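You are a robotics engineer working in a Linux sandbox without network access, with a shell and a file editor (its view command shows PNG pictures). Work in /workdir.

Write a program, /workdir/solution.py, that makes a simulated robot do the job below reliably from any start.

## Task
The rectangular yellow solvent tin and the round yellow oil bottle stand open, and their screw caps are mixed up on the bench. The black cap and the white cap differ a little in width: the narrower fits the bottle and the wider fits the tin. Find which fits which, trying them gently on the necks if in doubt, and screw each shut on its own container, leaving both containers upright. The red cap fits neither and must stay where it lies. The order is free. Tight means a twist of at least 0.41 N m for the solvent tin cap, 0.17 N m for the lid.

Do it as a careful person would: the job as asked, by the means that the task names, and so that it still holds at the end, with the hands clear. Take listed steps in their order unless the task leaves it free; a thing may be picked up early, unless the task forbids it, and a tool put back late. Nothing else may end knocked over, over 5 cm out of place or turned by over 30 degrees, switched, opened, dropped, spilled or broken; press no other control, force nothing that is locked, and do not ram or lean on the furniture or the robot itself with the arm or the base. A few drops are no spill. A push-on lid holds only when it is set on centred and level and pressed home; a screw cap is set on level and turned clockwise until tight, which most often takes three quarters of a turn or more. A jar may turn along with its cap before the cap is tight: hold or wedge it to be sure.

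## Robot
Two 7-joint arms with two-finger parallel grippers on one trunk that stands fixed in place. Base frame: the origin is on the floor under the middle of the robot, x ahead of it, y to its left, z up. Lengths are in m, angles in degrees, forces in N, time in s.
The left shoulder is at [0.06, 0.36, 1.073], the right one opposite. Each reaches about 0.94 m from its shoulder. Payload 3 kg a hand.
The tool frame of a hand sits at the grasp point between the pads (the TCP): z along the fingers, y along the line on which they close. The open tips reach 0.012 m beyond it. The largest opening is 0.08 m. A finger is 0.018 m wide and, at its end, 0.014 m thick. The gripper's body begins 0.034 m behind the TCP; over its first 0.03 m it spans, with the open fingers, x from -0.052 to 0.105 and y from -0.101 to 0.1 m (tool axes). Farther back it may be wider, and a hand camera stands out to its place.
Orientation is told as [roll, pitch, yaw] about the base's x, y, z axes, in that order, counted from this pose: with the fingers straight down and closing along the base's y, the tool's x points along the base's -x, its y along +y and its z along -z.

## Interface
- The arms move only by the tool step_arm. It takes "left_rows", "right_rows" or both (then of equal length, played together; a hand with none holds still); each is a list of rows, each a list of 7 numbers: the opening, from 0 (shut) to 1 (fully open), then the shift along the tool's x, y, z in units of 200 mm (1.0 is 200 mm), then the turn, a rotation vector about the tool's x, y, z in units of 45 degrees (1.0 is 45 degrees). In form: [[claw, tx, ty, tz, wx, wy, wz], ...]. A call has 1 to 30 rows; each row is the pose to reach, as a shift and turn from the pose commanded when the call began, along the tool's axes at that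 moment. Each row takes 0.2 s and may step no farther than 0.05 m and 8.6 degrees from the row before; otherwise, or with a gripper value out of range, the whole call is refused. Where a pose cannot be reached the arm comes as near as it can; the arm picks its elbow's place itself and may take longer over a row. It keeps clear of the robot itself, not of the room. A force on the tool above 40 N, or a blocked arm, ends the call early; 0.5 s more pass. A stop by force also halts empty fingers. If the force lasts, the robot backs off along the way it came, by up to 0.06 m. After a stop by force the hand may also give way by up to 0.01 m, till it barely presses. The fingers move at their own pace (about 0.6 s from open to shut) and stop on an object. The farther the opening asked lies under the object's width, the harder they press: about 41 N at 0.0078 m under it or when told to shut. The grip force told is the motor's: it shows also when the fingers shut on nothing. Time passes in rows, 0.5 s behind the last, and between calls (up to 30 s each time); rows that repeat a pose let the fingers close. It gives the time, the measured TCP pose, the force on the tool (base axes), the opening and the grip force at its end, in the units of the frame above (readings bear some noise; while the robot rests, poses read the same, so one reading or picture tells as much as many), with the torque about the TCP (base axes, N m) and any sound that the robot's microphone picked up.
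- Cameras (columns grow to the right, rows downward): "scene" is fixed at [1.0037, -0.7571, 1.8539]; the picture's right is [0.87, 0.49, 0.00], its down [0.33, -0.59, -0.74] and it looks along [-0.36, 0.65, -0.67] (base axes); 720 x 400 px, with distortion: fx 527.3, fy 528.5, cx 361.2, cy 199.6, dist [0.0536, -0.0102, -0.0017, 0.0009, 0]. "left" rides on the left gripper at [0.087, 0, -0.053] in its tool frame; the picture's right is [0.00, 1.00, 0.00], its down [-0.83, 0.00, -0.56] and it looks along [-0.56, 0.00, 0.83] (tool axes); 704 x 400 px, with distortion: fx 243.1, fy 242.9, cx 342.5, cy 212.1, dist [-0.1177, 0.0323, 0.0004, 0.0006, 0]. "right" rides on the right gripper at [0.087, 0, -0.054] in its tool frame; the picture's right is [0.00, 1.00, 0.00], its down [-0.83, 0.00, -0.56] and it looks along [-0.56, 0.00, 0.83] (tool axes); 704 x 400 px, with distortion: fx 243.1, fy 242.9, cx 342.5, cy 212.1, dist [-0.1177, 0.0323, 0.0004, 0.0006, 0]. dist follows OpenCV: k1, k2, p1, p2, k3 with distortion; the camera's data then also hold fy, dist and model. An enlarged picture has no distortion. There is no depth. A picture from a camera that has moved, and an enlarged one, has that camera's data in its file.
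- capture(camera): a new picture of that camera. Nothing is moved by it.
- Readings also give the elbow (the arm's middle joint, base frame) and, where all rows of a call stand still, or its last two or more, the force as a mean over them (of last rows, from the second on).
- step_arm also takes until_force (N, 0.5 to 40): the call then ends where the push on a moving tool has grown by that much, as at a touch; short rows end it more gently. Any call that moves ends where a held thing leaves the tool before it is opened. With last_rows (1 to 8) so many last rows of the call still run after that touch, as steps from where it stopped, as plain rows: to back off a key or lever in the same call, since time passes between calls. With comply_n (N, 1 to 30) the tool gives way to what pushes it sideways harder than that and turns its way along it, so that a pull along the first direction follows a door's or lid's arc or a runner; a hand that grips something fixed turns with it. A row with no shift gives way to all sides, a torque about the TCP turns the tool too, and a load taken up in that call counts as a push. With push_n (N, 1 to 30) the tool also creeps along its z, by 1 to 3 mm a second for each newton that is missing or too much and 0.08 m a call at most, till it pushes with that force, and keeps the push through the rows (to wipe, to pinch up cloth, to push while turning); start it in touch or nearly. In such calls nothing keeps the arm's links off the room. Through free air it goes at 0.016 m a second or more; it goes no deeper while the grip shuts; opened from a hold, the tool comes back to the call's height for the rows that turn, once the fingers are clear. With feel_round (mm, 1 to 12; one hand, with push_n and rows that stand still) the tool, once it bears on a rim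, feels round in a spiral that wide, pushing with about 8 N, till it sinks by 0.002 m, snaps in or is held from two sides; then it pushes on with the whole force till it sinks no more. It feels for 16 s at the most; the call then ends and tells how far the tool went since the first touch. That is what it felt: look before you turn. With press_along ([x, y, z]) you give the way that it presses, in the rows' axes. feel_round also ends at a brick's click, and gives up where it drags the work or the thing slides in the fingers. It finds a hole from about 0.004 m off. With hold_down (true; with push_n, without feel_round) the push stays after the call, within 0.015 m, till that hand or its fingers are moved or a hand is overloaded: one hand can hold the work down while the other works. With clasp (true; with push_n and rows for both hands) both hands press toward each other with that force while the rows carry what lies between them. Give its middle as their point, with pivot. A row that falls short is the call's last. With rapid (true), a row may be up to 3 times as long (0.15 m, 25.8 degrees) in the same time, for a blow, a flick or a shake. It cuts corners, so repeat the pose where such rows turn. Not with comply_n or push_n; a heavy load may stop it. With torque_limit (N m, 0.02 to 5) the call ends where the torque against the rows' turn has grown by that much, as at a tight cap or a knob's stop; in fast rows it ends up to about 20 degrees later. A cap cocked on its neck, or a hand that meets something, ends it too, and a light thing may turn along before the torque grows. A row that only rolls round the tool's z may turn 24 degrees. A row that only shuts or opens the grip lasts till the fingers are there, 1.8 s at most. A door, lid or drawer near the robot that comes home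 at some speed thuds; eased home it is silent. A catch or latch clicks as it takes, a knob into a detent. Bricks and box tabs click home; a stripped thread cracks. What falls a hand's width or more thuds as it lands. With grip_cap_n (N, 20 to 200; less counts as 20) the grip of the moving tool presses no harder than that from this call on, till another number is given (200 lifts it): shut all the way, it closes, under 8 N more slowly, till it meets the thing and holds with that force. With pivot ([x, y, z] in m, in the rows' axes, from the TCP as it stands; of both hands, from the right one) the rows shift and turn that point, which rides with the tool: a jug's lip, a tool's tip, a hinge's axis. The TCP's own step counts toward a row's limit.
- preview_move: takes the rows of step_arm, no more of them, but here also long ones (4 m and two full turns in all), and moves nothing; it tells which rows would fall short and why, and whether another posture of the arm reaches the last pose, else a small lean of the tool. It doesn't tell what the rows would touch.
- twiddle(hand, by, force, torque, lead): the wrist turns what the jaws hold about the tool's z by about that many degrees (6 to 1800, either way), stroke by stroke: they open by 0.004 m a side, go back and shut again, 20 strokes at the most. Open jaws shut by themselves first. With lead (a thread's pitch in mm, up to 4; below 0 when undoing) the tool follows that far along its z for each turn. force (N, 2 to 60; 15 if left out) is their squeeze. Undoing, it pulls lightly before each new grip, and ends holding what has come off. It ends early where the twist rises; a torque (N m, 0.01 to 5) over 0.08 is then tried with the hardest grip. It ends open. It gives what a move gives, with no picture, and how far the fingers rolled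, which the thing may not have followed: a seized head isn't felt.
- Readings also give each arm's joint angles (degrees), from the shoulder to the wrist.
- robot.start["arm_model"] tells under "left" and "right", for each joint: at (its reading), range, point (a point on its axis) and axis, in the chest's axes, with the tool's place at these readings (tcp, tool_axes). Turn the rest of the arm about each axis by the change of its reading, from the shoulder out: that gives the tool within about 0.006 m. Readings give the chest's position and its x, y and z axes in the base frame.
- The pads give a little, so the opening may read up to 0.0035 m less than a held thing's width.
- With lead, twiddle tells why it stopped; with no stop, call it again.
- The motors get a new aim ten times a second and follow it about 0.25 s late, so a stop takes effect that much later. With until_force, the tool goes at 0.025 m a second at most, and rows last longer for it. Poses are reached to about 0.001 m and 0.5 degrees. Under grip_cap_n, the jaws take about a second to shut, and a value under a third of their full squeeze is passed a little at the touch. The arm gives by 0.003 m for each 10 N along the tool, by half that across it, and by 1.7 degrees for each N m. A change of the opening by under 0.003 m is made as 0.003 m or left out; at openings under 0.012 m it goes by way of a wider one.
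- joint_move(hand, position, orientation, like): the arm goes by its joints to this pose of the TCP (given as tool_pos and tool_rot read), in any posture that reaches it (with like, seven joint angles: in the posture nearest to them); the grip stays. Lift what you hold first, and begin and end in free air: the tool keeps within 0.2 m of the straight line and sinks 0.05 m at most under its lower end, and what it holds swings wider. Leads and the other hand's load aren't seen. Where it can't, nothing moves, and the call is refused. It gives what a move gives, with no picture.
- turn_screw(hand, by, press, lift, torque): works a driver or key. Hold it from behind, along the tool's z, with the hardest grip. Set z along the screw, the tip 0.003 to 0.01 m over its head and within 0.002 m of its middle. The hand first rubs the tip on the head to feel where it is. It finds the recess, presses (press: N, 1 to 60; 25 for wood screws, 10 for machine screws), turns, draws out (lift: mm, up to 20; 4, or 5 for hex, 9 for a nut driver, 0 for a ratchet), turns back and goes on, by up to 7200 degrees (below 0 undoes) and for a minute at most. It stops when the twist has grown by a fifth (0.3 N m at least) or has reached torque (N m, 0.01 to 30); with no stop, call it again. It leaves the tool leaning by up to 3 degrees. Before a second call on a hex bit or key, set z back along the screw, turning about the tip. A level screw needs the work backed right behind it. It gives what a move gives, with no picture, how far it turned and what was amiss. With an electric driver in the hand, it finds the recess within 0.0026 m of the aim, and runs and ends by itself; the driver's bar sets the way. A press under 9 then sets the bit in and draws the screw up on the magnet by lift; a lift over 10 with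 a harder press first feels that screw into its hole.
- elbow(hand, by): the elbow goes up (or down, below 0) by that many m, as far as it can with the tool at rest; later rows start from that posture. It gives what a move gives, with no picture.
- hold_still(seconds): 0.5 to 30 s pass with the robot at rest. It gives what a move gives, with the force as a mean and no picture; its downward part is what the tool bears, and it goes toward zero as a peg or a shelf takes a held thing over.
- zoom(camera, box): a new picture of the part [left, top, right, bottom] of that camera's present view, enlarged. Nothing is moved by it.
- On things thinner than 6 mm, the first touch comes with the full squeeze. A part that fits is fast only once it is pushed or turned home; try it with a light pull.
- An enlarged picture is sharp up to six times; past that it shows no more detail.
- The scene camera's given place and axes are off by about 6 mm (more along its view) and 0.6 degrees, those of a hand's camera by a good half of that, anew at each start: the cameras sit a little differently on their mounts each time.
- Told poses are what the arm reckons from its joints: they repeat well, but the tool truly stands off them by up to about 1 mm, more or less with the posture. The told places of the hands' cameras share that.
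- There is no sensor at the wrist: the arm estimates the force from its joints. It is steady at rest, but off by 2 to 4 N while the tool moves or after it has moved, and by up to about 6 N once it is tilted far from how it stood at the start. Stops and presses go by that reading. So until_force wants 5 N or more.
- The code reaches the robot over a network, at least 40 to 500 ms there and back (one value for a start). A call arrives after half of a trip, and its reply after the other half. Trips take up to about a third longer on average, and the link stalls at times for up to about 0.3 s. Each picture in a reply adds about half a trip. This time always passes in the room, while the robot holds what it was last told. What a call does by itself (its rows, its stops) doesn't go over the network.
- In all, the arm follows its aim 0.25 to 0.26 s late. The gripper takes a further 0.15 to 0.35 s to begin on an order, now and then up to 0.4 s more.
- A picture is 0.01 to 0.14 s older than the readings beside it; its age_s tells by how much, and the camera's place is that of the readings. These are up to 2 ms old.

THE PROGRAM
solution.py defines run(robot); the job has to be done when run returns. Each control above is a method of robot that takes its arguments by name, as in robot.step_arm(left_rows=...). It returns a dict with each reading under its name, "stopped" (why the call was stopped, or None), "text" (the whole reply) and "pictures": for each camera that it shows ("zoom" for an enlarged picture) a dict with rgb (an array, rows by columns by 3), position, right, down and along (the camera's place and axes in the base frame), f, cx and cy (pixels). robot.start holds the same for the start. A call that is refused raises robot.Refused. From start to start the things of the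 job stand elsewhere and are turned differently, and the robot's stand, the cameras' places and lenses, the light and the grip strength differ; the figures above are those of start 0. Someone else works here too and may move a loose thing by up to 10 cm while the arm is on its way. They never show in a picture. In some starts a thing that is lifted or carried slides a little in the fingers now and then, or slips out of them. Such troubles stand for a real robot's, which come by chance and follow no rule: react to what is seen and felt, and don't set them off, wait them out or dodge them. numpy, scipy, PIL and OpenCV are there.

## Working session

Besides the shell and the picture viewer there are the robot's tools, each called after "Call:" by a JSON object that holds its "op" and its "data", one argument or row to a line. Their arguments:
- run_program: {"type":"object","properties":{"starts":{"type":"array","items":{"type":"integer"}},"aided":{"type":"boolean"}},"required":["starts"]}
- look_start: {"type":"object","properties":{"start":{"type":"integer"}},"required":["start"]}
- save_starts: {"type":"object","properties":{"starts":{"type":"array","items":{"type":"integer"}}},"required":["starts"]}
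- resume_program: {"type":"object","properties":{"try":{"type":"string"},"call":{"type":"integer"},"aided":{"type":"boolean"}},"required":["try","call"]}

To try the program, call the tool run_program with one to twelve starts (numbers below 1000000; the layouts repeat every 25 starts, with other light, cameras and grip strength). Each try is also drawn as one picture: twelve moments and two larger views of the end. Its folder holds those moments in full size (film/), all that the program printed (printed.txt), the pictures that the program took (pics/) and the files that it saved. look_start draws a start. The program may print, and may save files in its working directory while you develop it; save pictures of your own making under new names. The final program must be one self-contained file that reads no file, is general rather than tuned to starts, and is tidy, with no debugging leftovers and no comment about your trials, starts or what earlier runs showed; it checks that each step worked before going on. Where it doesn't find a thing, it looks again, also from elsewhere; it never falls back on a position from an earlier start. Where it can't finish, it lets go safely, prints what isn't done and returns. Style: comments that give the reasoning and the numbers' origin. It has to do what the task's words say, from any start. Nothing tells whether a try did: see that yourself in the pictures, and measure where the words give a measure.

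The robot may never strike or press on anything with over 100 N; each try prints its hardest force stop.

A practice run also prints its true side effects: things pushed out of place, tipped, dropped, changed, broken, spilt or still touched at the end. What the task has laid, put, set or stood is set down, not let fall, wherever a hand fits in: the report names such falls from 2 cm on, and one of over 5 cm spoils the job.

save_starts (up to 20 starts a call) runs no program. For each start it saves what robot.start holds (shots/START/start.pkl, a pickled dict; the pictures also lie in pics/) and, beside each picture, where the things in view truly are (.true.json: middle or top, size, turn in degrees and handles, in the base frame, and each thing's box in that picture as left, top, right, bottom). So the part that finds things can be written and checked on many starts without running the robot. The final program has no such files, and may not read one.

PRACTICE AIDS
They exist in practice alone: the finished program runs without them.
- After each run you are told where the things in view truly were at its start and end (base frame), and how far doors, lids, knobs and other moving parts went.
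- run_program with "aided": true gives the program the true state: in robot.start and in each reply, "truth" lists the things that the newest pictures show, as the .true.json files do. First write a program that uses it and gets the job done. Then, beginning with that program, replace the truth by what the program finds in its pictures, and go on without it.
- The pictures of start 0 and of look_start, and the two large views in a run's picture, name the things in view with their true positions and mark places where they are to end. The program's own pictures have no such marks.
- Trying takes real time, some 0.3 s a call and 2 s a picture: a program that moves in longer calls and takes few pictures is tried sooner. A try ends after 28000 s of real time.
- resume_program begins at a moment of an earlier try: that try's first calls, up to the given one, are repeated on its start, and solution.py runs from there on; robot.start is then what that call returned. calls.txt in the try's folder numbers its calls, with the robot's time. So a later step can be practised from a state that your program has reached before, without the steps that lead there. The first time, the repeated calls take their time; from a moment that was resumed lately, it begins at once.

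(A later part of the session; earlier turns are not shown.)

```bash
cd /workdir; cat src/c_plan.py src/d_hands.py
```

```text
# ------------------------------------------------------------------- the robot
SIDE = {'left': 1, 'right': -1}
OTHER = {'left': 'right', 'right': 'left'}
UPPER_ARM, FOREARM = 0.3266, 0.3928     # shoulder to elbow to wrist, from the arm's model
WRIST_BACK, WRIST_OUT = 0.207, 0.088    # the wrist lies behind the TCP and towards the elbow
STRETCH = 0.71                          # just short of their sum, the straight arm

# A hand's pose. With pitch 0 the fingers point down; with more they lean towards
# the heading `yaw`. The camera rides on the side opposite to that heading.
Pose = namedtuple('Pose', 'x y z yaw pitch', defaults=(0.0,))

OPEN, AJAR = 0.08, 0.054                # finger openings: for a container's body, for a cap or neck
CLEAR = 1.075                           # nothing on the bench's front strip is this high
PINCH_Z = {'tin': 1.046, 'bottle': 1.008, 'white': 0.875, 'black': 0.875}   # fingertips 3 mm off what is below
TIN_BODY_Z = 1.021                      # the hand then just clears the tin's cap
# The holding hand comes in almost level, camera down. At this pitch and these heights
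# its camera clears the bench and its back clears the fingers that turn the cap.
HOLD_PITCH = 70.0
HOLD_Z = {'tin': 0.975, 'bottle': 0.953}
HOLD_BACK = {'tin': 0.036, 'bottle': 0.004}     # grip this far short of the container's middle
SWING = 30.0                            # the turning fingers have this much room either way
SEAT_Z = {'tin': 1.0526, 'bottle': 1.0144}      # TCP when a cap has sunk to the start of the thread
SIGHT = 0.055                           # from this high over a neck a held cap does not hide it


def shoulder(hand):
    return np.array([0.06, 0.36 * SIDE[hand], 1.073])


def tool_axes(yaw, pitch):
    """Rotation matrices (columns: the tool's x, y, z) for a yaw and pitch."""
    lean = np.radians(pitch)[..., None]
    y = heading(np.asarray(yaw) + 90.0)
    z = np.sin(lean) * heading(yaw) - np.cos(lean) * np.array([0, 0, 1.0])
    return np.stack([np.cross(y, z), y, z], -1)


@lru_cache(None)
def hand_points(opening):
    """Points on the outline of a hand, in its tool frame."""
    half = opening / 2
    fingers = [(x, s * (half + out), z) for x in (-0.009, 0.009) for s in (-1, 1)
               for out, z in ((0.0, 0.012), (0.014, 0.012), (0.026, -0.022))]
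    body = [(s * x, y, z) for s in (-1, 1) for y in np.linspace(-0.104, 0.104, 9)
            for x, z in ((0.018, -0.034), (0.026, -0.06), (0.03, -0.1))]
    back = list(product([-0.052], (-0.016, 0.016), (-0.048, -0.084)))
    camera = list(product((0.075, 0.111), (-0.018, 0.018), (-0.047, -0.083)))
    return np.array(fingers + body + back + camera)


def hover(pose):
    """The pose straight above, with the whole hand clear of everything on the bench."""
    lowest = (hand_points(OPEN) @ tool_axes(pose.yaw, pose.pitch)[2]).min()
    return pose._replace(z=round(CLEAR + 0.01 - lowest, 3))


def backed(pose, by):
    """The pose shifted towards the side of its camera."""
    x, y, _ = np.array(pose[:3]) - by * heading(pose.yaw)
    return pose._replace(x=x, y=y)


def lookout(pose):
    """From here the camera sees what lies at the pose; a leaning hand is partly righted about its wrist."""
    above = hover(pose._replace(pitch=0.6 * pose.pitch))
    swing = WRIST_BACK * (np.sin(np.radians(pose.pitch)) - np.sin(np.radians(above.pitch)))
    return backed(above, swing)._replace(z=above.z + 0.04)


def standoff(turn):
    """From here the turning hand watches the neck while the holding hand comes down."""
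    return backed(turn, 0.15)._replace(z=1.15)


def between(way, step, turn):
    """The poses along straight lines through the given ones, this finely spaced."""
    way = np.array(way, float)
    poses = [way[:1]]
    for a, b in zip(way, way[1:]):
        n = max(1, int(np.ceil(max(np.linalg.norm(b[:3] - a[:3]) / step, np.linalg.norm(b[3:] - a[3:]) / turn))))
        poses.append(np.linspace(a, b, n + 1)[1:])
    return np.concatenate(poses)


def unit(vectors):
    return vectors / np.linalg.norm(vectors, axis=-1, keepdims=True)


def dot(a, b):
    return (a * b).sum(-1, keepdims=True)


def arm_balls(hand, poses, opening):
    """Balls (x, y, z, r) that fill the hand and forearm in these poses, and the reach to spare.

    The arm keeps its elbow up, in the upright plane through shoulder and wrist.
    """
    tcp, axes = poses[:, :3], tool_axes(poses[:, 3], poses[:, 4])
    z = axes[:, :, 2]
    forearm = unit(tcp - shoulder(hand))
    for _ in range(3):
        wrist = tcp - WRIST_BACK * z - WRIST_OUT * unit(forearm - dot(forearm, z) * z)
        span = np.linalg.norm(wrist - shoulder(hand), axis=1, keepdims=True)
        ahead = (wrist - shoulder(hand)) / span
        up = unit([0, 0, 1] - ahead[:, 2:] * ahead)
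        # The forearm's axis passes 0.0825 above the elbow joint, which dips it by 0.21 rad more.
        dip = np.arccos(np.minimum((span ** 2 + FOREARM ** 2 - UPPER_ARM ** 2) / (2 * span * FOREARM), 1)) + 0.21
        forearm = np.cos(dip) * ahead - np.sin(dip) * up
    inward = SIDE[hand] * unit(np.cross(z, forearm))     # the wrist's housing stands out to this side
    links = [(tcp - back * z, 0.048) for back in (0.14, 0.19, 0.24)]
    links += [(wrist - back * forearm + out * inward, r) for back, out, r in (
        (0, 0, 0.058), (0, 0.075, 0.058), (0.08, 0.085, 0.045), (0.16, 0.06, 0.05),
        (0.22, 0, 0.06), (0.3, 0, 0.06))]
    points = tcp[:, None] + hand_points(opening) @ axes.transpose(0, 2, 1)
    balls = [np.c_[points.reshape(-1, 3), np.zeros(points.size // 3)]]
    balls += [np.c_[centres, np.full(len(centres), r)] for centres, r in links]

    # The last joint has -119 to 209 degrees; the wrist must not come near straight.
    roll = SIDE[hand] * (np.degrees(np.arctan2(ahead[:, 1], ahead[:, 0])) - poses[:, 3])
    if roll.min() < -95 or roll.max() > 188 or dot(forearm, z).max() > 0.92:
        return np.concatenate(balls), -1.0
    return np.concatenate(balls), STRETCH - span.max()


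# -------------------------------------------------------------------- planning
# For the room that a motion needs, everything is a set of upright columns (x, y, z, r):
# z is the top of a standing thing, and the underside of a moving one.
TIGHT, ROOMY = 0.007, 0.03      # less room than the first is refused, more than the second is not sought
LOW, HIGH = 0.015, 0.034        # things are carried just off the bench, or else just over the caps

Sweep = namedtuple('Sweep', 'hand way opening')         # a hand going through some poses
Haul = namedtuple('Haul', 'name way')                   # a thing going through some (x, y, z, yaw)
Grasp = namedtuple('Grasp', 'cost hand pose opening')
Shift = namedtuple('Shift', 'cost thing goal grasp way')
Closing = namedtuple('Closing', 'cost thing hand yaw grasp')    # the hand that turns, the other's yaw


def footprint(name):
    """Discs (along, across, r) that cover a thing's outline."""
    if name == 'tin':
        return [(a, 0, 0.0305) for a in (-0.025, 0, 0.025)] + list(product((-0.0455, 0.0455), (-0.0205, 0.0205), [0.011]))
    return [(0, 0, {'bottle': BOTTLE_RADIUS, 'red': RED_RADIUS}.get(name, CAP_RADIUS['tin']))]


def placed(name, places):
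    """The footprint's columns at each (x, y, z, yaw)."""
    ahead, aside = heading(places[:, 3]), heading(places[:, 3] + 90)
    return np.concatenate([np.c_[places[:, :3] + along * ahead + across * aside, np.full(len(places), r)]
                           for along, across, r in footprint(name)])


@lru_cache(4096)
def standing(thing):
    """The columns of a thing on the bench (a container: with its cap), or of a hand at rest."""
    if isinstance(thing, Sweep):
        balls, _ = arm_balls(thing.hand, np.array(thing.way), thing.opening)
        return balls + np.outer(balls[:, 3], [0, 0, 1, 0]) + [0, 0, 0, 0.008]
    top = {'tin': TIN_PLATE + 0.002, 'bottle': 0.985, 'red': RED_TOP}.get(thing.name, CAP_TOP + 0.001)
    body = placed(thing.name, np.array([[thing.x, thing.y, top, thing.yaw]]))
    if thing.name in CONTAINERS:
        return np.vstack([body, [*axis_of(thing, RIM[thing.name] + 0.007), 0.017]])
    return body


@lru_cache(1024)
def moving(motion):
    """The columns that a motion passes through, and the room that the arm's reach leaves it."""
    if isinstance(motion, Haul):
        return placed(motion.name, between(motion.way, 0.015, 10)), ROOMY
    balls, spare = arm_balls(motion.hand, between(motion.way, 0.03, 12), motion.opening)
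    balls[:, 2] -= balls[:, 3]
    return balls[balls[:, 2] < 1.2], 3 * spare if balls[:, 2].min() > BENCH + 0.001 else -1.0


@lru_cache(1 << 19)
def gap(motion, obstacle):
    a, b = moving(motion)[0][:, None], standing(obstacle)
    beside = np.hypot(a[..., 0] - b[:, 0], a[..., 1] - b[:, 1]) - a[..., 3] - b[:, 3]
    return float(np.maximum(beside, a[..., 2] - b[:, 2]).min())


def price(room):
    """What scant room costs; one shift of a thing costs about 1."""
    return np.inf if room < TIGHT else 0.6 * max((ROOMY - room) / (ROOMY - TIGHT), 0) ** 2


def distance(a, b):
    return float(np.hypot(a.x - b.x, a.y - b.y))


def astray(thing, home):
    """Is a container too far from where it belongs? The job allows 5 cm and 30 degrees."""
    return distance(thing, home) > 0.035 or abs(wrap(thing.yaw - home.yaw)) > 20


def carried(pose, thing, place):
    """The pose of a hand that holds a thing, once the thing is at this (x, y, yaw) instead."""
    x, y, yaw = place
    turn = wrap(yaw - thing.yaw)
    arm = Rotation.from_euler('z', turn, degrees=True).apply([pose.x - thing.x, pose.y - thing.y, 0])
    return pose._replace(x=x + arm[0], y=y + arm[1], yaw=pose.yaw + turn)


def stance(thing, hand, yaw):
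    """Poses of the holding hand and of the turning one, whose camera stays on the side away from it."""
    hold = Pose(*([thing.x, thing.y, HOLD_Z[thing.name]] - HOLD_BACK[thing.name] * heading(yaw)), yaw, HOLD_PITCH)
    return hold, Pose(*axis_of(thing, SEAT_Z[thing.name]), yaw - 180 * SIDE[hand])


def besides(world, name):
    return [thing for thing in world.values() if thing.name != name]


class Planner:
    """Finds which things to shift so that a container can be closed, and how to put them back.

    A world is a dict of the things on the bench, by name.
    """

    def __init__(self, bare, edge, caps, homes):
        self.edge = edge        # x of the bench's front edge
        self.caps = caps        # the cap's colour for each container still open
        self.homes = homes      # where the containers belong
        self.free = ndimage.distance_transform_edt(bare | (GRID_X < edge + 0.01)) * CELL
        self.fixed_room = lru_cache(None)(self.fixed_room)

    def fixed_room(self, motion):
        """Room against reach, the bench's edge and all that is not bare wood, taken as high as the jar."""
        columns, spare = moving(motion)
        cell = [(columns[:, 0] - GRID_X[0, 0]) / CELL, (columns[:, 1] - GRID_Y[0, 0]) / CELL]
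        beside = ndimage.map_coordinates(self.free, cell, order=0, mode='nearest') - columns[:, 3]
        if isinstance(motion, Haul):
            spare = (columns[:, 0] - columns[:, 3]).min() - self.edge - 0.005
        return float(min(spare, np.maximum(beside, columns[:, 2] - JAR_TOP).min()))

    def room(self, motion, obstacles):
        room = self.fixed_room(motion)
        for obstacle in obstacles:
            if room < TIGHT:
                break
            room = min(room, gap(motion, obstacle))
        return room

    def fits(self, world, goal):
        return self.room(Haul(goal.name, ((goal.x, goal.y, BENCH, goal.yaw),)), besides(world, goal.name)) > 2 * TIGHT

    def grasps(self, world, thing, hands, pitches):
        """The ways to take a thing from above, cheapest first. A leaning hand reaches farther."""
        found = []
        for hand, pitch in product(hands, pitches):
            pinch = Pose(*axis_of(thing, PINCH_Z[thing.name] + (0.002 if pitch else 0)), 0, pitch)
            if thing.name != 'tin':
                poses = [(0.0, pinch._replace(yaw=yaw), AJAR) for yaw in range(-195, 196, 15)]
            else:
                # The neck is off centre: the tin hangs level from it only if the fingers close lengthwise.
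                poses = [(0.3, pinch._replace(yaw=thing.yaw + turn), AJAR) for turn in (-270, -90, 90, 270)]
                body = Pose(thing.x, thing.y, TIN_BODY_Z + (0.006 if pitch else 0), 0, pitch)
                poses += [(0.0, body._replace(yaw=thing.yaw + turn), OPEN) for turn in (-360, -180, 0, 180, 360)
                          if abs(pitch) <= 20 or pitch == (35 if turn % 360 == 0 else -35)]
            for cost, pose, opening in poses:
                cost += price(self.room(Sweep(hand, (hover(pose), pose), opening), besides(world, thing.name)))
                if cost < np.inf:
                    found.append(Grasp(cost + 0.007 * abs(pitch) + 0.0002 * abs(pose.yaw), hand, pose, opening))
        return sorted(found)

    def closing(self, world, name):
        """The cheapest way to close this container where it stands, or None."""
        thing, others, found = world[name], besides(world, name), []
        for hand, side in SIDE.items():
            # The holding hand has to point across the robot's middle, else its wrist is at its limits.
            for across in [side * thing.yaw % 180] if name == 'tin' else (60, 75, 90):
                if not 52 <= across <= 100:
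                    continue
                hold, turn = stance(thing, hand, side * across)
                low = turn._replace(z=turn.z - 0.003)
                turning = Sweep(hand, (turn._replace(z=RIM[name] + SIGHT + 0.01), low._replace(yaw=turn.yaw + SWING),
                                       low._replace(yaw=turn.yaw - SWING)), AJAR)
                holding = Sweep(OTHER[hand], (hold,), OPEN)
                cost = 0.005 * abs(across - 75) + price(self.room(turning, others))
                if cost == np.inf or self.room(holding, others) < TIGHT:
                    continue
                cost += price(self.room(holding, others))
                if self.caps[name] not in world:
                    found.append(Closing(cost, thing, hand, side * across, None))
                    continue
                for grasp in self.grasps(world, world[self.caps[name]], [hand], [0]):
                    fetch = standoff(turn), lookout(grasp.pose), hover(turn), hover(grasp.pose), grasp.pose
                    if gap(Sweep(hand, fetch, AJAR), holding) > 2 * TIGHT:
                        found.append(Closing(cost + grasp.cost, thing, hand, side * across, grasp))
                        break
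        return min(found, key=lambda closing: closing.cost, default=None)

    def hauls(self, world, thing, goal):
        """(cost, way) for carrying a thing: straight or by one corner, turning on the first or last leg."""
        start, end = np.array([thing.x, thing.y]), np.array([goal.x, goal.y])
        yaws = (thing.yaw, thing.yaw + wrap(goal.yaw - thing.yaw))
< truncated lines 297-303 >
...ap(self.fixed_room, motions)] + [[gap(m, t) for m in motions] for t in besides(world, thing.name)]
            # Where it stands tight at either end, it has only to get no nearer on the way.
            room = min(during if during < min(ends) - 0.002 else max(during, 2 * TIGHT) for during, *ends in rooms)
            if room >= TIGHT:
                length = np.linalg.norm(corner - start) + np.linalg.norm(end - corner)
                found.append((length + price(room) + (0.6 if lift == HIGH else 0), way))
        return sorted(found)[:4]

    def shift(self, world, goal):
        """A cheap way to bring a thing to its goal, or None."""
        thing, others = world[goal.name], besides(world, goal.name)

        def landing(grasp):
            down = carried(grasp.pose, thing, goal[1:])
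            return price(self.room(Sweep(grasp.hand, (hover(down), down), grasp.opening), others))

        grasps = self.grasps(world, thing, SIDE, (0, 20, -20, 35, -35, 45, -45))
        grasps = sorted((grasp.cost + landing(grasp), grasp) for grasp in grasps)
        grasps = [(cost, grasp) for cost, grasp in grasps[:8] if cost < np.inf]
        for haul_cost, places in self.hauls(world, thing, goal) if grasps else ():
            for cost, grasp in grasps:
                way = tuple(carried(grasp.pose._replace(z=grasp.pose.z + z - BENCH), thing, (x, y, yaw))
                            for x, y, z, yaw in between(places, 0.05, 15))
                if self.room(Sweep(grasp.hand, way, grasp.opening), others) >= TIGHT:
                    return Shift(1 + self.detour(thing, goal) + haul_cost + cost, thing, goal, grasp, way)
        return None

    def detour(self, thing, goal):
        """The later shifts that this one makes needful (1) or needless (-1)."""
        home = self.homes.get(thing.name)
        return int(astray(goal, home)) - int(astray(thing, home)) if home else 0

    def bother(self, thing, goal):
        return self.detour(thing, goal) + distance(thing, goal) + 0.001 * abs(wrap(goal.yaw - thing.yaw))

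    def places(self, thing, width, step, yaws):
        """A lattice over the bench's front strip, handiest places first. The tin may turn to these yaws."""
        xs = (np.round(self.edge, 2) + np.arange(0.04, 0.24, step)).round(3)
        ys = np.arange(-width, width + 0.001, 1.25 * step).round(3)
        yaws = [thing.yaw + wrap(yaw - thing.yaw, 180) for yaw in yaws] if thing.name == 'tin' else [0]
        goals = [Thing(thing.name, x, y, round(wrap(yaw), 1)) for x, y, yaw in product(xs, ys, yaws)]
        return sorted(goals, key=lambda goal: self.bother(thing, goal))

    def parkings(self, world, name):
        thing, home = world[name], self.homes.get(name)
        goals = ([home] if home and astray(thing, home) else []) + self.places(thing, 0.5, 0.04, (thing.yaw, 90))
        return (goal for goal in goals if goal == home and self.vacant(world, goal) or self.fits(world, goal))

    @staticmethod
    def vacant(world, goal):
        """A container's own place need only be free; it has stood there before."""
        stand = Haul(goal.name, ((goal.x, goal.y, BENCH, goal.yaw),))
        return all(gap(stand, thing) > TIGHT for thing in besides(world, goal.name))

    def outcome(self, world, station, blockers):
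        """The closing at a station once the blockers are out of the way, or None."""
        final = {name: thing for name, thing in world.items() if name not in blockers}
        if station != world[station.name] and not self.fits(final, station):
            return None
        return self.closing({**final, station.name: station}, station.name)

    def arrange(self, world, station, blockers):
        """The shifts that move the blockers aside and the container to its station, then the closing."""
        if not blockers and station == world[station.name]:
            return [self.outcome(world, station, ())]
        for name in blockers + (station.name,) * (station != world[station.name]):
            rest = tuple(other for other in blockers if other != name)
            goals = self.parkings(world, name) if name in blockers else [station] * self.fits(world, station)
            helpful = ((self.outcome({**world, name: goal}, station, rest), goal) for goal in goals)
            helpful = ((closing.cost + self.bother(world[name], goal), goal) for closing, goal in helpful if closing)
            for _, goal in spread(sorted(islice(helpful, 26))):
                shift = self.shift(world, goal)
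                steps = shift and self.arrange({**world, name: goal}, station, rest)
                if steps:
                    return [shift] + steps
        return None

    def close_one(self, world):
        """Steps that end with one more container closed, with as few shifts as can be found; or None."""
        for shifts in range(5):
            options = []
            for name in self.caps:
                thing = world[name]
                movable = [other for other in world if other not in (name, 'red')]
                stations = self.places(thing, 0.25, 0.02, (60, 75, 90, 105, 120)) if shifts else []
                for station, blockers in chain(product([thing], combinations(movable, shifts)),
                                               product(stations, combinations(movable, max(shifts - 1, 0)))):
                    closing = self.outcome(world, station, blockers)
                    if closing:
                        options.append((closing.cost + self.bother(thing, station), station, blockers))
            plans = (self.arrange(world, station, blockers) for _, station, blockers in spread(sorted(options)))
            plans = list(islice(filter(None, plans), 5))
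            if plans:
                return min(plans, key=lambda steps: sum(step.cost for step in steps))
        return None

    def put_back(self, world, spare=1):
        """Shifts that bring the containers home, with at most `spare` stops on the way; or None."""
        away = [name for name in CONTAINERS if astray(world[name], self.homes[name])]
        if not away:
            return []
        direct = [home._replace(x=home.x + dx, y=home.y + dy) for dx, dy in ((0, 0), (-0.02, 0), (0, 0.02), (0, -0.02))
                  for home in map(self.homes.get, away)]
        direct = [(goal, spare) for goal in direct
                  if self.fits(world, goal) or goal == self.homes[goal.name] and self.vacant(world, goal)]
        stops = ((goal, spare - 1) for name in CONTAINERS if spare for goal in list(self.parkings(world, name))[::5])
        for goal, left in chain(direct, stops):
            shift = self.shift(world, goal)
            steps = shift and self.put_back({**world, goal.name: goal}, left)
            if steps is not None:
                return [shift] + steps
        return None


def spread(options):
    """Options next to each other in a ranking tend to fail alike, so ever more of them are skipped."""
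    return [options[i * i] for i in range(20) if i * i < len(options)]


# ---------------------------------------------------------------------- moving
HOME = {hand: Pose(0.48, 0.45 * side, 1.2, 0.0) for hand, side in SIDE.items()}
# Plain rows between the upright and the holding posture pass a singular shoulder, so that
# change is made by the joints, clear of the bench. These joint angles keep the elbow up.
READY = {hand: Pose(0.5, 0.27 * side, 1.25, -75.0 * side, HOLD_PITCH) for hand, side in SIDE.items()}
UPRIGHT_JOINTS = [0, -10, 0, 110, 0, 80, 0]
HOLDING_JOINTS = [17, 35, 4, 98, 98, 48, -135]
LEVEL = np.diag([-1.0, 1.0, -1.0])      # the tool's axes at roll = pitch = yaw = 0


class Hands:
    """The robot's two hands and their cameras, in base coordinates."""

    def __init__(self, robot):
        self.robot = robot
        self.readings = robot.start
        self.opening = dict.fromkeys(SIDE, OPEN)
        self.before_grip = dict(self.opening)
        self.last_yaw = dict.fromkeys(SIDE, 0.0)
        self.wood = dict.fromkeys(SIDE)                         # the wood's colour in each camera
        self.misfit = {hand: np.zeros(3) for hand in SIDE}      # told less true camera place, tool axes
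        self.first = {hand: (*self.frame(hand), Picture(robot.start['pictures'][hand])) for hand in SIDE}

    def read(self, hand, what):
        return np.array(self.readings[f'{hand}_{what}'])

    def frame(self, hand):
        turn = Rotation.from_euler('xyz', self.read(hand, 'tool_rot'), degrees=True)
        return self.read(hand, 'tool_pos'), turn.as_matrix() @ LEVEL

    def pose(self, hand):
        position, axes = self.frame(hand)
        yaw = self.last_yaw[hand] + wrap(np.degrees(np.arctan2(-axes[0, 1], axes[1, 1])) - self.last_yaw[hand])
        return Pose(*position, yaw, np.degrees(np.arctan2(axes[:, 2] @ heading(yaw), -axes[2, 2])))

    def play(self, rows, **options):
        """One call of step_arm; a row is a shift (m) and a turn (degrees) in the tool's axes."""
        count = max(map(len, rows.values()))
        for hand, own in rows.items():
            own = np.array(own)[np.minimum(np.arange(count), len(own) - 1)]
            options[hand + '_rows'] = np.c_[np.full(count, self.opening[hand] / OPEN), own[:, :3] / 0.2, own[:, 3:] / 45].tolist()
        self.readings = self.robot.step_arm(**options)
        for hand in rows:
            self.last_yaw[hand] = self.pose(hand).yaw
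        return self.readings['stopped']

    def follow(self, ways, step=0.04, turn=7.5, **options):
        """Lead each hand through its poses. Gives the reason if the motion was stopped."""
        poses = {hand: between([self.pose(hand), *way], step, turn)[1:] for hand, way in ways.items()}
        for start in range(0, max(map(len, poses.values())), 22):       # 22 rows turn by under half a turn
            rows = {}
            for hand, own in poses.items():
                part = own[min(start, len(own) - 1):start + 22]
                position, axes = self.frame(hand)
                turns = Rotation.from_matrix(axes.T @ tool_axes(part[:, 3], part[:, 4])).as_rotvec(degrees=True)
                rows[hand] = np.c_[(part[:, :3] - position) @ axes, turns]
            stopped = self.play(rows, **options)
            if stopped:
                return stopped
        return None

    def go(self, hand, *way, **options):
        """As follow, where anything but arriving is trouble."""
        stopped = self.follow({hand: way}, **options)
        if stopped:
            raise Trouble(f'the {hand} hand was stopped: {stopped}')
        if np.linalg.norm(self.read(hand, 'tool_pos') - way[-1][:3]) > 0.006:
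            raise Trouble(f'the {hand} hand fell short')

    def settle(self, hand, pose):
        """Every move ends up to 0.5 mm off; small further ones take out what matters of that."""
        for _ in range(4):
            now = self.pose(hand)
            if np.hypot(now.x - pose.x, now.y - pose.y) < 0.0003 and abs(now.z - pose.z) < 0.0007:
                break
            self.go(hand, pose, step=0.01)

    def rise(self, hand):
        """Straight up, till the hand is over everything."""
        now = self.pose(hand)
        if now.z < hover(now).z - 0.003:
            self.follow({hand: [hover(now)]}, step=0.025)

    def travel(self, hand, pose):
        self.rise(hand)
        self.go(hand, pose, step=0.03 if self.opening[hand] == 0 else 0.04)

    def lower(self, hand, pose):
        """Down among the things, slowly, stopping at anything unforeseen."""
        self.go(hand, pose, step=0.01, until_force=14)

    def touch(self, hand, pose):
        """Down till the hand's load meets something, or to the pose. Gives the height reached.

        The force reading wanders by a few N, so a stop counts only when a second one confirms it.
        """
        height = np.inf
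        while self.follow({hand: [pose]}, step=0.002, until_force=6) and self.holds(hand):
            before, height = height, self.pose(hand).z
            if height > before - 0.001:
                break
        return self.pose(hand).z

    def grip(self, hand, least, most, force=200):
        """Shut the fingers on something of about this width, and give the width."""
        self.before_grip[hand], self.opening[hand] = max(self.opening[hand], AJAR), 0.0
        self.play({hand: np.zeros((4, 6))}, grip_cap_n=force)
        width = float(self.read(hand, 'opening'))
        if not least <= width <= most:
            raise Trouble(f'the {hand} hand shut to {width * 1000:.0f} mm, not on what it was meant to take')
        return width

    def holds(self, hand):
        return self.opening[hand] == 0 and self.read(hand, 'opening') > 0.015

    def release(self, hand, opening=None):
        """Open the fingers, as far as they were before the grip unless told otherwise."""
        if self.opening[hand] == 0:
            self.opening[hand] = opening or self.before_grip[hand]
            self.play({hand: np.zeros((4, 6))})

    def change_posture(self, hand, pose, joints):
        turn = Rotation.from_matrix(tool_axes(pose.yaw, pose.pitch) @ LEVEL).as_euler('xyz', degrees=True)
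        self.readings = self.robot.joint_move(hand=hand, position=list(pose[:3]), orientation=turn.tolist(), like=joints)
        self.last_yaw[hand] = pose.yaw

    def go_home(self):
        """Let go and withdraw. The turning hand leaves first, as it stands over the holding one."""
        for hand in sorted(SIDE, key=lambda hand: self.pose(hand).pitch):
            self.release(hand)
            self.rise(hand)
            self.opening[hand] = OPEN
            if self.pose(hand).pitch > HOLD_PITCH - 10:
                self.follow({hand: [READY[hand]]})
                self.change_posture(hand, HOME[hand], UPRIGHT_JOINTS)
            elif distance(self.pose(hand), HOME[hand]) > 0.01:
                self.follow({hand: [HOME[hand]]})

    def corrected(self, hand, data):
        return dict(data, position=data['position'] - self.frame(hand)[1] @ self.misfit[hand])

    def view(self, hand):
        view = View(self.corrected(hand, self.robot.capture(camera=hand)['pictures'][hand]), self.wood[hand])
        self.wood[hand] = view.wood
        return view

    def zoom(self, hand, point, radius):
        """An enlarged picture of this much round a point; the camera sits on the hand as it did at the start."""
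        (position, axes), (first_position, first_axes, first) = self.frame(hand), self.first[hand]
        point = first_position + first_axes @ (axes.T @ (point - position) + self.misfit[hand])
        size = np.array(first.rgb.shape[1::-1])
        half = np.clip(first.focal[1] * radius / np.linalg.norm(point - first.origin), 34, 100)     # 34: six times
        reach = half * size / size[1]
        middle = np.clip(first.pixels(point), reach, size - reach)
        box = [int(v) for v in (*(middle - reach), *(middle + reach))]
        return Picture(self.corrected(hand, self.robot.zoom(camera=hand, box=box)['pictures']['zoom']))
```

```bash
cd /workdir; cat src/e_job.py; cat dev/spy.py dev/ld.py
```

```text
# --------------------------------------------------------------------- the job
# (left, right) poses for pictures of the bench's whole front strip. The later
# rounds look from other sides, and are used only while something is missing.
SURVEY = [[(Pose(x, left, 1.27, yaw), Pose(x, right, 1.27, -yaw)) for left, right in ((0.42, -0.12), (0.12, -0.42))]
          for x, yaw in ((0.64, 0), (0.68, 50), (0.68, -50), (0.5, 0))]
ENOUGH = {'tin': 0.5, 'bottle': 0.55, 'white': 0.68, 'black': 0.68, 'red': 0.6}     # match scores

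TIGHT_TWIST = {'tin': 0.41, 'bottle': 0.17}
# The twist reading is about 0.05 too high and scatters by 0.1, and a cap undoes at
# three quarters of the twist that it got. These readings leave room for all of that.
TWIST_AIM = {'tin': 0.64, 'bottle': 0.36}
TURNING_GRIP = {'tin': 200, 'bottle': 22}       # the fingers slip at about twice the twist asked for
# A cap drops onto its neck from up to 0.8 mm off, so tries 1.2 mm apart leave no gaps.
SEAT_TRIES = [np.zeros(3), *(0.0012 * heading(np.array([0, 180, 60, 240, 120, 300]))),
              *(0.0023 * heading(np.arange(0, 360, 30)))]


class Job:
    def __init__(self, robot):
        self.hands = Hands(robot)
        self.world = {}         # the things that stand on the bench
        self.exact = set()      # those seen from close by, which is better than a survey
        self.homes = {}
        self.shifted = set()
        self.colours = {}       # the cap for each container
        self.capped = set()     # containers whose cap is on the neck
        self.tight = set()
        self.doubts = []        # odd matches that a survey has been made for
        self.planner = None

    # ----- finding
    def find(self, views, name, tin):
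        if name == 'bottle':
            return find_bottle(views, tin)
        if name != 'tin':
            return find_cap(views, name)
        found, score = find_tin(views)
        if 'tin' in self.capped:    # the open mouth no longer tells the ends apart
            found = found._replace(yaw=wrap(tin.yaw + wrap(found.yaw - tin.yaw, 180)))
        return found, score

    def survey(self):
        """Find everything anew, and map the bench for the planner."""
        gone = [self.colours[name] for name in self.capped]
        wanted = [name for name in ENOUGH if name not in gone]
        views = []
        for stops in SURVEY:
            for left, right in stops:
                self.hands.follow({'left': [left], 'right': [right]})
                views += [self.hands.view(hand) for hand in SIDE]
            found = {}
            for name in wanted:
                thing, score = self.find(views, name, self.world.get('tin') if name == 'tin' else found.get('tin'))
                if score > ENOUGH[name]:
                    found[name] = thing
            if len(found) == len(wanted):
                break
        self.hands.follow({hand: [HOME[hand]] for hand in SIDE})
        missing = [name for name in wanted if name not in found and name != 'red']
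        if missing:
            raise Trouble('cannot find: ' + ', '.join(missing))

        for name, thing in found.items():
            if name in self.exact and same_place(thing, self.world[name], 0.008):
                found[name] = self.world[name]
            else:
                self.exact.discard(name)
                self.note(thing)
        self.world = found
        still_open = {name: colour for name, colour in self.colours.items() if name not in self.tight}
        self.planner = Planner(*map_bench(views, found.values()), still_open, self.homes)

    def note(self, thing):
        """Take a thing's new place. Unless the robot has shifted a container, it belongs where it is found."""
        if thing.name in CONTAINERS and thing.name not in self.shifted:
            self.homes[thing.name] = thing
        self.world[thing.name] = thing

    def circle(self, name):
        """Height, radius and darkness of the round edge by which a thing is located exactly."""
        if name in CONTAINERS:
            return RIM[name], MOUTH[name], True
        heights = [CAP_HEIGHT[container] for container, colour in self.colours.items() if colour == name]
        return BENCH + heights[0] if heights else CAP_TOP, np.mean([*CAP_RADIUS.values()]), name == 'black'

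    def sight(self, hand, name):
        """Locate a thing's axis in an enlarged picture. Gives (camera, centre, radius), or None."""
        thing = self.world[name]
        z, radius, dark = self.circle(name)
        picture = self.hands.zoom(hand, axis_of(thing, z), radius + 0.016)
        fit = fit_circle(picture, axis_of(thing, z), radius, dark)
        if fit is None:
            return None
        self.centre_on(name, fit[0])
        return (picture.origin, *fit)

    def must_sight(self, hand, name):
        seen = self.sight(hand, name) or self.sight(hand, name)
        if not seen:
            raise Trouble(f'the {name} is not where it was')
        return seen

    def centre_on(self, name, axis):
        thing = self.world[name]
        dx, dy = axis[:2] - axis_of(thing)[:2]
        self.note(thing._replace(x=thing.x + dx, y=thing.y + dy))
        self.exact.add(name)

    def look(self, hand, name, pose):
        """Check from above a pose that a thing, and what stands round it, is where it should be."""
        self.hands.rise(hand)
        self.hands.follow({hand: [lookout(pose)]})
        views, tin = [self.hands.view(hand)], self.world['tin']
        for thing in besides(self.world, name):
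            found, score = self.find(views, thing.name, tin)
            if score > ENOUGH[thing.name] + 0.1 and distance(found, thing) > 0.025 \
                    and all(distance(found, doubt) > 0.025 for doubt in self.doubts):
                self.doubts.append(found)
                raise Trouble(f'the {thing.name} seems to have been moved')
        if name in self.capped or name == 'tin':
            found, score = self.find(views, name, tin)
            self.seen = found, score
            if score < ENOUGH[name] - 0.1 or not same_place(found, self.world[name], 0.02):
                raise Trouble(f'the {name} is not where it was')
            if name not in self.capped or name not in self.exact or not same_place(found, self.world[name], 0.005):
                self.note(found)
        if name not in self.capped:
            self.must_sight(hand, name)

    def calibrate(self, hand, name, poses):
        """Find how the camera really sits, from an open mouth seen at several yaws.

        The mouth's known size gives the camera's height. The mouth stays put, so
        whatever part of its apparent place turns with the hand is the camera's offset.
        """
        seen = []
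        for pose in poses:
            self.hands.follow({hand: [pose]})
            seen.append((self.hands.frame(hand)[1], *self.must_sight(hand, name)))
        axes, cameras, centres, radii = map(np.array, zip(*seen))
        heights = cameras[:, 2] - RIM[name]
        too_high = np.mean(heights * (1 - MOUTH[name] / radii))
        points = (cameras + (centres - cameras) * (1 - too_high / heights)[:, None])[:, :2].ravel()
        terms = np.concatenate([np.c_[np.eye(2), turn[:2, :2]] for turn in axes])
        fit = np.linalg.lstsq(terms, points, rcond=None)[0]
        self.residual = np.abs(terms @ fit - points).max()
        if np.abs(terms @ fit - points).max() > 0.002:
            raise Trouble(f'the {name} moved while it was being measured')
        self.hands.misfit[hand] += [*fit[2:], -too_high]
        self.centre_on(name, fit)

    def overlook(self, hand, thing):
        """An upright pose over a thing, or as near as the arm reaches, with the camera looking outward."""
        line = axis_of(thing)[:2] - shoulder(hand)[:2]
        x, y = shoulder(hand)[:2] + unit(line) * min(np.linalg.norm(line), 0.75)
        return Pose(x, y, 1.11, np.degrees(np.arctan2(line[1], line[0])))

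    def prepare(self):
        """Calibrate both cameras, then measure the two caps: the wider is the tin's."""
        for hand in SIDE:
            name = min(CONTAINERS, key=lambda name: np.linalg.norm(axis_of(self.world[name]) - shoulder(hand)))
            pose = self.overlook(hand, self.world[name])
            self.calibrate(hand, name, [pose._replace(yaw=pose.yaw + turn) for turn in (-45, 0, 45)])
            self.hands.go_home()
        radii = {}
        for colour in ('white', 'black'):
            hand = 'left' if self.world[colour].y > 0 else 'right'
            pose = self.overlook(hand, self.world[colour])
            sides = [lookout(pose._replace(yaw=pose.yaw + turn)) for turn in (0, 70, -70, -140 * SIDE[hand])]
            for side in sides:      # a container may hide the cap from one side
                self.hands.follow({hand: [side]})
                seen = self.sight(hand, colour)
                if seen:
                    radii[colour] = seen[2]
                    break
            self.hands.go_home()
        if len(radii) < 2 or abs(radii['white'] - radii['black']) < 0.0006:
            raise Trouble('could not tell the caps apart')
        self.colours = dict(zip(('bottle', 'tin'), sorted(radii, key=radii.get)))
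        print(', '.join(f'the {colour} cap is {2000 * radii[colour]:.1f} mm wide and goes on the {name}'
                        for name, colour in self.colours.items()))

    # ----- handling
    def take(self, planned, grasp):
        """Grip a thing from above, where it is now. Gives the hand's pose."""
        hands, hand, name = self.hands, grasp.hand, planned.name

        def aim():
            pose = carried(grasp.pose, planned, self.world[name][1:])
            if self.planner.room(Sweep(hand, (hover(pose), pose), grasp.opening), besides(self.world, name)) < 0.002:
                raise Trouble(f'there is no room to take the {name} as planned')
            return pose

        hands.opening[hand] = grasp.opening
        self.look(hand, name, grasp.pose)
        hands.go(hand, hover(aim()))
        if name not in CONTAINERS and not grasp.pose.pitch:
            # Seen from the same height as the neck will be, what is left of the camera's error cancels.
            hands.lower(hand, aim()._replace(z=CAP_TOP + SIGHT))
            self.must_sight(hand, name)
        pose = aim()
        hands.lower(hand, pose)
        hands.settle(hand, pose)
        if name in CONTAINERS:
            hands.grip(hand, *((0.055, 0.066) if grasp.opening == OPEN else (0.02, 0.036)))
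        else:       # the pads give by up to 2 mm; the other cap is 3 mm wider or narrower
            width, = (2 * CAP_RADIUS[container] for container, colour in self.colours.items() if colour == name)
            hands.grip(hand, width - 0.0028, width + 0.001)
        return pose

    def set_down(self, hand, pose):
        """Lower a held thing to the bench by touch, and let go."""
        height = self.hands.touch(hand, pose._replace(z=pose.z - 0.004))
        if self.hands.holds(hand) and height > pose.z + 0.012:
            raise Trouble('something is in the way under the hand')
        self.hands.release(hand)

    def shift(self, step):
        hands, hand, name = self.hands, step.grasp.hand, step.thing.name
        taken = self.take(step.thing, step.grasp)
        way = [taken._replace(z=step.way[0].z), *step.way[1:]]
        self.shifted.add(name)
        self.exact.discard(name)
        try:
            hands.go(hand, way[0], step=0.004)
            hands.go(hand, *way[1:], step=0.012, turn=4)       # slowly enough not to slop
            self.set_down(hand, way[-1]._replace(z=taken.z))
        except Trouble:
            now = hands.pose(hand)
            if hands.holds(hand):
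                passed = int(np.argmin([distance(now, pose) + 0.001 * abs(now.yaw - pose.yaw) for pose in way]))
                hands.follow({hand: way[passed::-1]}, step=0.012, turn=4)
                self.set_down(hand, taken)
            self.world[name] = self.world[name]._replace(yaw=self.world[name].yaw + hands.pose(hand).yaw - taken.yaw)
            raise
        self.world[name] = step.goal
        self.look(hand, name, way[-1])
        hands.go_home()

    def close(self, step):
        """Hold a container, fetch its cap and screw it on."""
        hands, hand, holder, name = self.hands, step.hand, OTHER[step.hand], step.thing.name
        hands.change_posture(holder, READY[holder], HOLDING_JOINTS)
        _, turn = stance(self.world[name], hand, step.yaw)
        self.look(hand, name, turn)
        if name not in self.capped:
            over = Pose(*axis_of(self.world[name], RIM[name] + SIGHT), turn.yaw)
            hands.go(hand, hover(over))
            self.calibrate(hand, name, [over._replace(yaw=turn.yaw + SIDE[hand] * by) for by in (120, 60, 0)])
        step = self.planner.closing(self.world, name)
        if not step or step.hand != hand:
            raise Trouble(f'there is no room to close the {name} as planned')

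        hold, turn = stance(step.thing, hand, step.yaw)
        hands.travel(hand, standoff(turn))
        hands.go(holder, hover(hold))
        if name not in self.capped:
            self.must_sight(hand, name)
        if not same_place(self.world[name], step.thing, 0.004):
            raise Trouble(f'the {name} has been moved')
        hands.lower(holder, hold)
        hands.grip(holder, 0.055, 0.066)

        if name not in self.capped:
            cap = self.world[self.colours[name]]
            taken = self.take(cap, step.grasp)
            self.exact.discard(cap.name)
            try:
                turn = self.seat(hand, name, turn._replace(yaw=turn.yaw + SWING))
            except Trouble:
                if hands.holds(hand):
                    hands.travel(hand, hover(taken))
                    hands.lower(hand, taken._replace(z=taken.z + LOW))
                    self.set_down(hand, taken)
                raise
            self.capped.add(name)
            del self.world[cap.name]
        else:
            hands.opening[hand] = AJAR
            turn = turn._replace(yaw=turn.yaw + SWING)
            hands.go(hand, hover(turn))
            hands.lower(hand, turn)
        self.screw(hand, name, turn)
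        self.tight.add(name)
        hands.go_home()

    def seat(self, hand, name, turn):
        """Set the held cap over the neck, down to the start of the thread. Gives the pose for turning it."""
        hands = self.hands
        hands.travel(hand, hover(turn))
        hands.go(hand, turn._replace(z=RIM[name] + SIGHT), step=0.015)
        mouth = self.must_sight(hand, name)[1]
        tcp, axes = hands.frame(hand)
        picture = hands.zoom(hand, tcp + 0.01 * axes[:, 2], 0.02)
        held, score = fit_held_cap(picture, tcp, axes, CAP_RADIUS[name], CAP_HEIGHT[name])
        self.held = held, score
        if not hands.holds(hand):
            raise Trouble('the cap has slipped out')
        level = tool_axes(turn.yaw, 0.0)
        for offset in SEAT_TRIES:
            above = Pose(*(mouth - level @ (held + offset) + [0, 0, 0.003]), turn.yaw)
            hands.go(hand, above, step=0.008)
            hands.settle(hand, above)
            sunk = above.z - 0.003 - hands.touch(hand, above._replace(z=above.z - 0.016))
            if 0.0028 < sunk < 0.012:       # a cap that is over the neck sinks by 5 to 9 mm
                return turn._replace(x=mouth[0], y=mouth[1])
            hands.go(hand, hands.pose(hand)._replace(z=above.z), step=0.004)
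        raise Trouble(f'the cap did not go onto the {name}')

    def screw(self, hand, name, turn):
        """Turn a seated cap clockwise, stroke by stroke, until its twist is well past tight."""
        hands, width, turned, twists = self.hands, 2 * CAP_RADIUS[name], 0.0, [0.0]
        while turned < 1080:
            yaw = hands.pose(hand).yaw
            left = yaw - turn.yaw + 2 * SWING
            if left < 3 or not hands.holds(hand):
                hands.release(hand, width + 0.012)
                hands.go(hand, turn)
                hands.settle(hand, turn)
                hands.grip(hand, width - 0.0035, width + 0.002, TURNING_GRIP[name])
                continue
            if twists[-1] < 0.2:        # still running free; at first a light push makes the thread take
                angles = np.linspace(0, left, int(left / 3) + 2)[1:]
                options = {'torque_limit': 0.5 * TWIST_AIM[name] + 0.1, **({} if turned else {'push_n': 5})}
            else:
                angles, options = [2.5], {}
            hands.play({hand: np.outer(angles, [0, 0, 0, 0, 0, 1])}, **options)
            turned += max(yaw - hands.pose(hand).yaw, 1)
            twists.append(hands.read(hand, 'wrist_torque')[2])
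            self.report.append((turned, twists[-1]))
            slipping = len(twists) > 20 and np.mean(twists[-20:]) > TIGHT_TWIST[name] + 0.12
            if np.mean(twists[-3:]) >= TWIST_AIM[name] and len(twists) > 3 or slipping:
                return
        raise Trouble(f'the cap on the {name} does not get tight')

    def advance(self):
        """Look, plan and carry out the next part of the job. True once nothing is left to do."""
        self.survey()
        if not self.colours:
            self.prepare()
            return False
        planner = self.planner
        steps = planner.close_one(self.world) if planner.caps else planner.put_back(self.world)
        if steps is None:
            raise Trouble('found no way to go on')
        for step in steps:
            (self.shift if isinstance(step, Shift) else self.close)(step)
        return not steps

    def undone(self):
        faults = [f'the {name} is not screwed shut' for name in CONTAINERS if name not in self.tight]
        return faults + [f'the {name} is not back in its place' for name, home in self.homes.items()
                         if astray(self.world[name], home)]


def same_place(a, b, within):
    return distance(a, b) < within and abs(wrap(a.yaw - b.yaw)) < 500 * within


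def run(robot):
    job, troubles = Job(robot), 0
    for _ in range(20):
        try:
            if job.advance():
                break
        except (Trouble, robot.Refused) as trouble:
            print('Starting over:', trouble)
            job.hands.go_home()
            troubles += 1
            if troubles > 8:
                break
    faults = job.undone()
    print('Not done: ' + '; '.join(faults) if faults else 'Both containers are shut tight and in their places.')


# ======================= DEV SPY
import pickle, time, traceback, functools
np.set_printoptions(precision=1,suppress=True,linewidth=200)
def _key(t):
    if 'size' not in t: return None
    n=t['name']
    return {'yellow solvent tin':'tin','lemon oil bottle':'bottle','solvent tin cap':'white','small glass jar':'jar'}.get(n) or (n=='lid' and ('red' if t['size'][0]>0.033 else 'black')) or None
TR={}; LOG=[]; NOW={'t':0,'n':0}; HELD=set()
_print=print; _F=open('spy.txt','w',buffering=1); _LAST=[]
def P(*a): _print('%5.0f #%d'%(NOW['t'],NOW['n']),*a,file=_F)
def print(*a): P('>>',*a); _LAST.append(' '.join(map(str,a))[:90])
class Spy:
    def __init__(s,r): s.r=r; s.Refused=r.Refused; s.start=r.start; s.last=r.start; s.see(r.start,'start',{})
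    def see(s,o,name,k):
        NOW['t']=o.get('t',NOW['t'])
        if 'left_tool_pos' in o: s.last=o
        for t in o.get('truth',[]):
            q=_key(t)
            if not q: continue
            if q in TR and q not in HELD and not(q in('white','black') and t['centre'][2]>0.99) and (np.linalg.norm(np.array(TR[q]['centre'])-t['centre'])>0.004 or abs(t['tilt']-TR[q]['tilt'])>3):
                P('!MOVED',q,TR[q]['centre'],TR[q]['yaw'],'->',t['centre'],t['yaw'],'tilt',t['tilt'],'since',TR[q]['t'],s.last['left_tool_pos'],s.last['right_tool_pos'])
            TR[q]=dict(t,t=NOW['t'])
        st=o.get('stopped')
        if st and 'as much as was asked' not in st and not k.get('torque_limit'): P('!STOP',st[:200])
        for l in o.get('text','').split('\n'):
            if any(w in l.lower() for w in('sound','heard','thud','crack','click','fell short','falls short')) and l[:40] not in (st or ''): P('!TEXT',l[:200])
    def __getattr__(s,name):
        def f(**k):
            o=getattr(s.r,name)(**k); NOW['n']+=1; s.see(o,name,k)
            if name in('zoom','capture'):
                pic=list(o['pictures'].values())[-1]; tag=NOW.get('tag') or ''
                if 'seat' in tag and 'sight' not in tag:
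                    t=TR['white' if tag.endswith('tin') else 'black']; p,R=NOW['job'].hands.frame(k['camera']); NOW['held']=((np.array(t['centre'])-p)@R*1000,t['tilt'])
                LOG.append(dict(n=NOW['n'],kind=name,hand=k['camera'],pic=dict(pic,rgb=None),truth=dict(TR),tag=NOW.get('tag'),pos=s.last[k['camera']+'_tool_pos'],rot=s.last[k['camera']+'_tool_rot'],misfit=NOW['job'].hands.misfit[k['camera']].copy(),world={k:tuple(v) for k,v in NOW['job'].world.items()}))
            return o
        return f
def _err(t):
    if t.name not in TR: return '?'
    w=TR[t.name]; e=(np.array([t.x,t.y])-w['centre'][:2])*1000
    return '%.1f,%.1f'%tuple(e)+(',%.0f°'%wrap(t.yaw-w['yaw']-180) if t.name=='tin' else '')
def _wrap(cls,name,before=None,after=None):
    f=getattr(cls,name)
    @functools.wraps(f)
    def g(s,*a,**k):
        old=NOW.get('tag'); NOW['tag']=(old or '')+'/'+name+''.join(':'+x for x in a if isinstance(x,str))
        try:
            if before: before(s,*a)
            t0=time.process_time(); r=f(s,*a,**k); NOW['cpu']=time.process_time()-t0
            if after: after(s,r,*a)
            return r
        finally: NOW['tag']=old
    setattr(cls,name,g)
def _step(s):
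    if isinstance(s,Shift):
        g=s.grasp
        return '%s%s%s>(%.2f,%.2f%s)%s%s'%(g.hand[0].upper(),s.thing.name[:3],'N' if s.thing.name=='tin' and g.opening==AJAR else '',s.goal.x,s.goal.y,',%+d'%wrap(s.goal.yaw-s.thing.yaw) if s.thing.name=='tin' else '','p%d'%g.pose.pitch if g.pose.pitch else '','H' if s.way[0].z-g.pose.z>0.02 else '')
    return '[%s %s %d c%.1f]'%(s.hand[0],s.thing.name[:3],s.yaw,s.cost)
_wrap(Job,'__init__',lambda s,*a:NOW.update(job=s))
_wrap(Job,'survey',None,lambda s,r:P('survey',' '.join(k[:3]+':'+_err(t) for k,t in s.world.items())))
_wrap(Job,'sight',None,lambda s,r,h,n:P('   sight',h[0],n,r and (_err(s.world[n]),'r%.2f'%(r[2]*1000)),'%.2f %.2f'%fit_circle.last))
_wrap(Job,'look',lambda s,*a:setattr(s,'seen',None),lambda s,r,*a:s.seen and P('   look',s.seen[0].name,_err(s.seen[0]),'%.2f'%s.seen[1]))
_wrap(Job,'take',None,lambda s,r,t,g:(HELD.add(t.name),P('  took',t.name,s.hands.read(g.hand,'opening'),s.hands.read(g.hand,'finger_force'))))
_wrap(Job,'calibrate',None,lambda s,r,h,n,p:P('  calib',h,n,s.hands.misfit[h]*1000,'res %.2f'%(s.residual*1000),_err(s.world[n])))
_wrap(Job,'shift',lambda s,st:P('SHIFT',_step(st)),lambda s,r,st:HELD.clear())
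_wrap(Job,'close',lambda s,st:P('CLOSE',_step(st)),lambda s,r,st:(s.hands.robot.r.capture(camera='scene') and 0))
_wrap(Job,'seat',None,lambda s,r,h,n,t:P('  seated',s.held[0]*1000,'%.2f'%s.held[1],'z %.4f'%s.hands.pose(h).z,NOW.get('held')))
_wrap(Job,'screw',lambda s,*a:setattr(s,'report',[]),lambda s,r,h,n,t:P('  screwed',' '.join('%.0f:%.2f'%x for x in s.report)))
_wrap(Hands,'touch',None,lambda s,r,h,p:P('   touch %+.1f'%((r-p.z)*1000),s.read(h,'ft_force')))
_wrap(Hands,'grip',None,lambda s,r,h,a,b,*c:a>0.05 and P('   grip',h,r,s.read(h,'joint angles'),s.read(h,'elbow')*100))
for _n in('close_one','put_back'):
    _wrap(Planner,_n,None,lambda s,r,w,*a:a or P('PLAN %.0fs'%NOW['cpu'],r and ' '.join(map(_step,r))))
_run=run
def run(robot):
    try: _run(Spy(robot))
    except Exception: P(traceback.format_exc()); _LAST.append('CRASH '+traceback.format_exc()[-60:])
    _print(len(_LAST)-2,'troubles;',_LAST[-1])
    pickle.dump(LOG,open('log.pkl','wb'))
import pickle,glob,time,sys,os
exec(open('/workdir/src/a_head.py').read()+open('/workdir/src/b_vision.py').read()+open('/workdir/src/c_plan.py').read())
sys.path.insert(0,'/workdir'); from mont import mont
np.set_printoptions(precision=1,suppress=True,linewidth=200)
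LEVEL=np.diag([-1.,1,-1])
def load(run):
    L=pickle.load(open(run+'/log.pkl','rb')); F=sorted(f for f in glob.glob(run+'/pics/*.png') if '/000_' not in f and 'scene' not in f)
    F.sort(key=lambda f:int(os.path.basename(f).split('_')[0]))
    assert len(F)>=len(L),(len(F),len(L))
    for e,f in zip(L,F):
        e['file']=f; e['run']=run; e['R']=Rotation.from_euler('xyz',e['rot'],degrees=True).as_matrix()@LEVEL
    return L
def data(e): return dict(e['pic'],rgb=cv2.imread(e['file'])[...,::-1].copy(),position=e['pic']['position']-e['R']@e['misfit'])
def true(e,k):
    w=e['truth'][k]; return Thing(k,*w['centre'][:2],float(wrap(w['yaw']+180)) if k=='tin' else 0.0)
def woods(L):
    W={}
    for e in L:
        if e['kind']=='capture' and e['hand'] not in W: W[e['hand']]=View(data(e)).wood
    return W
```

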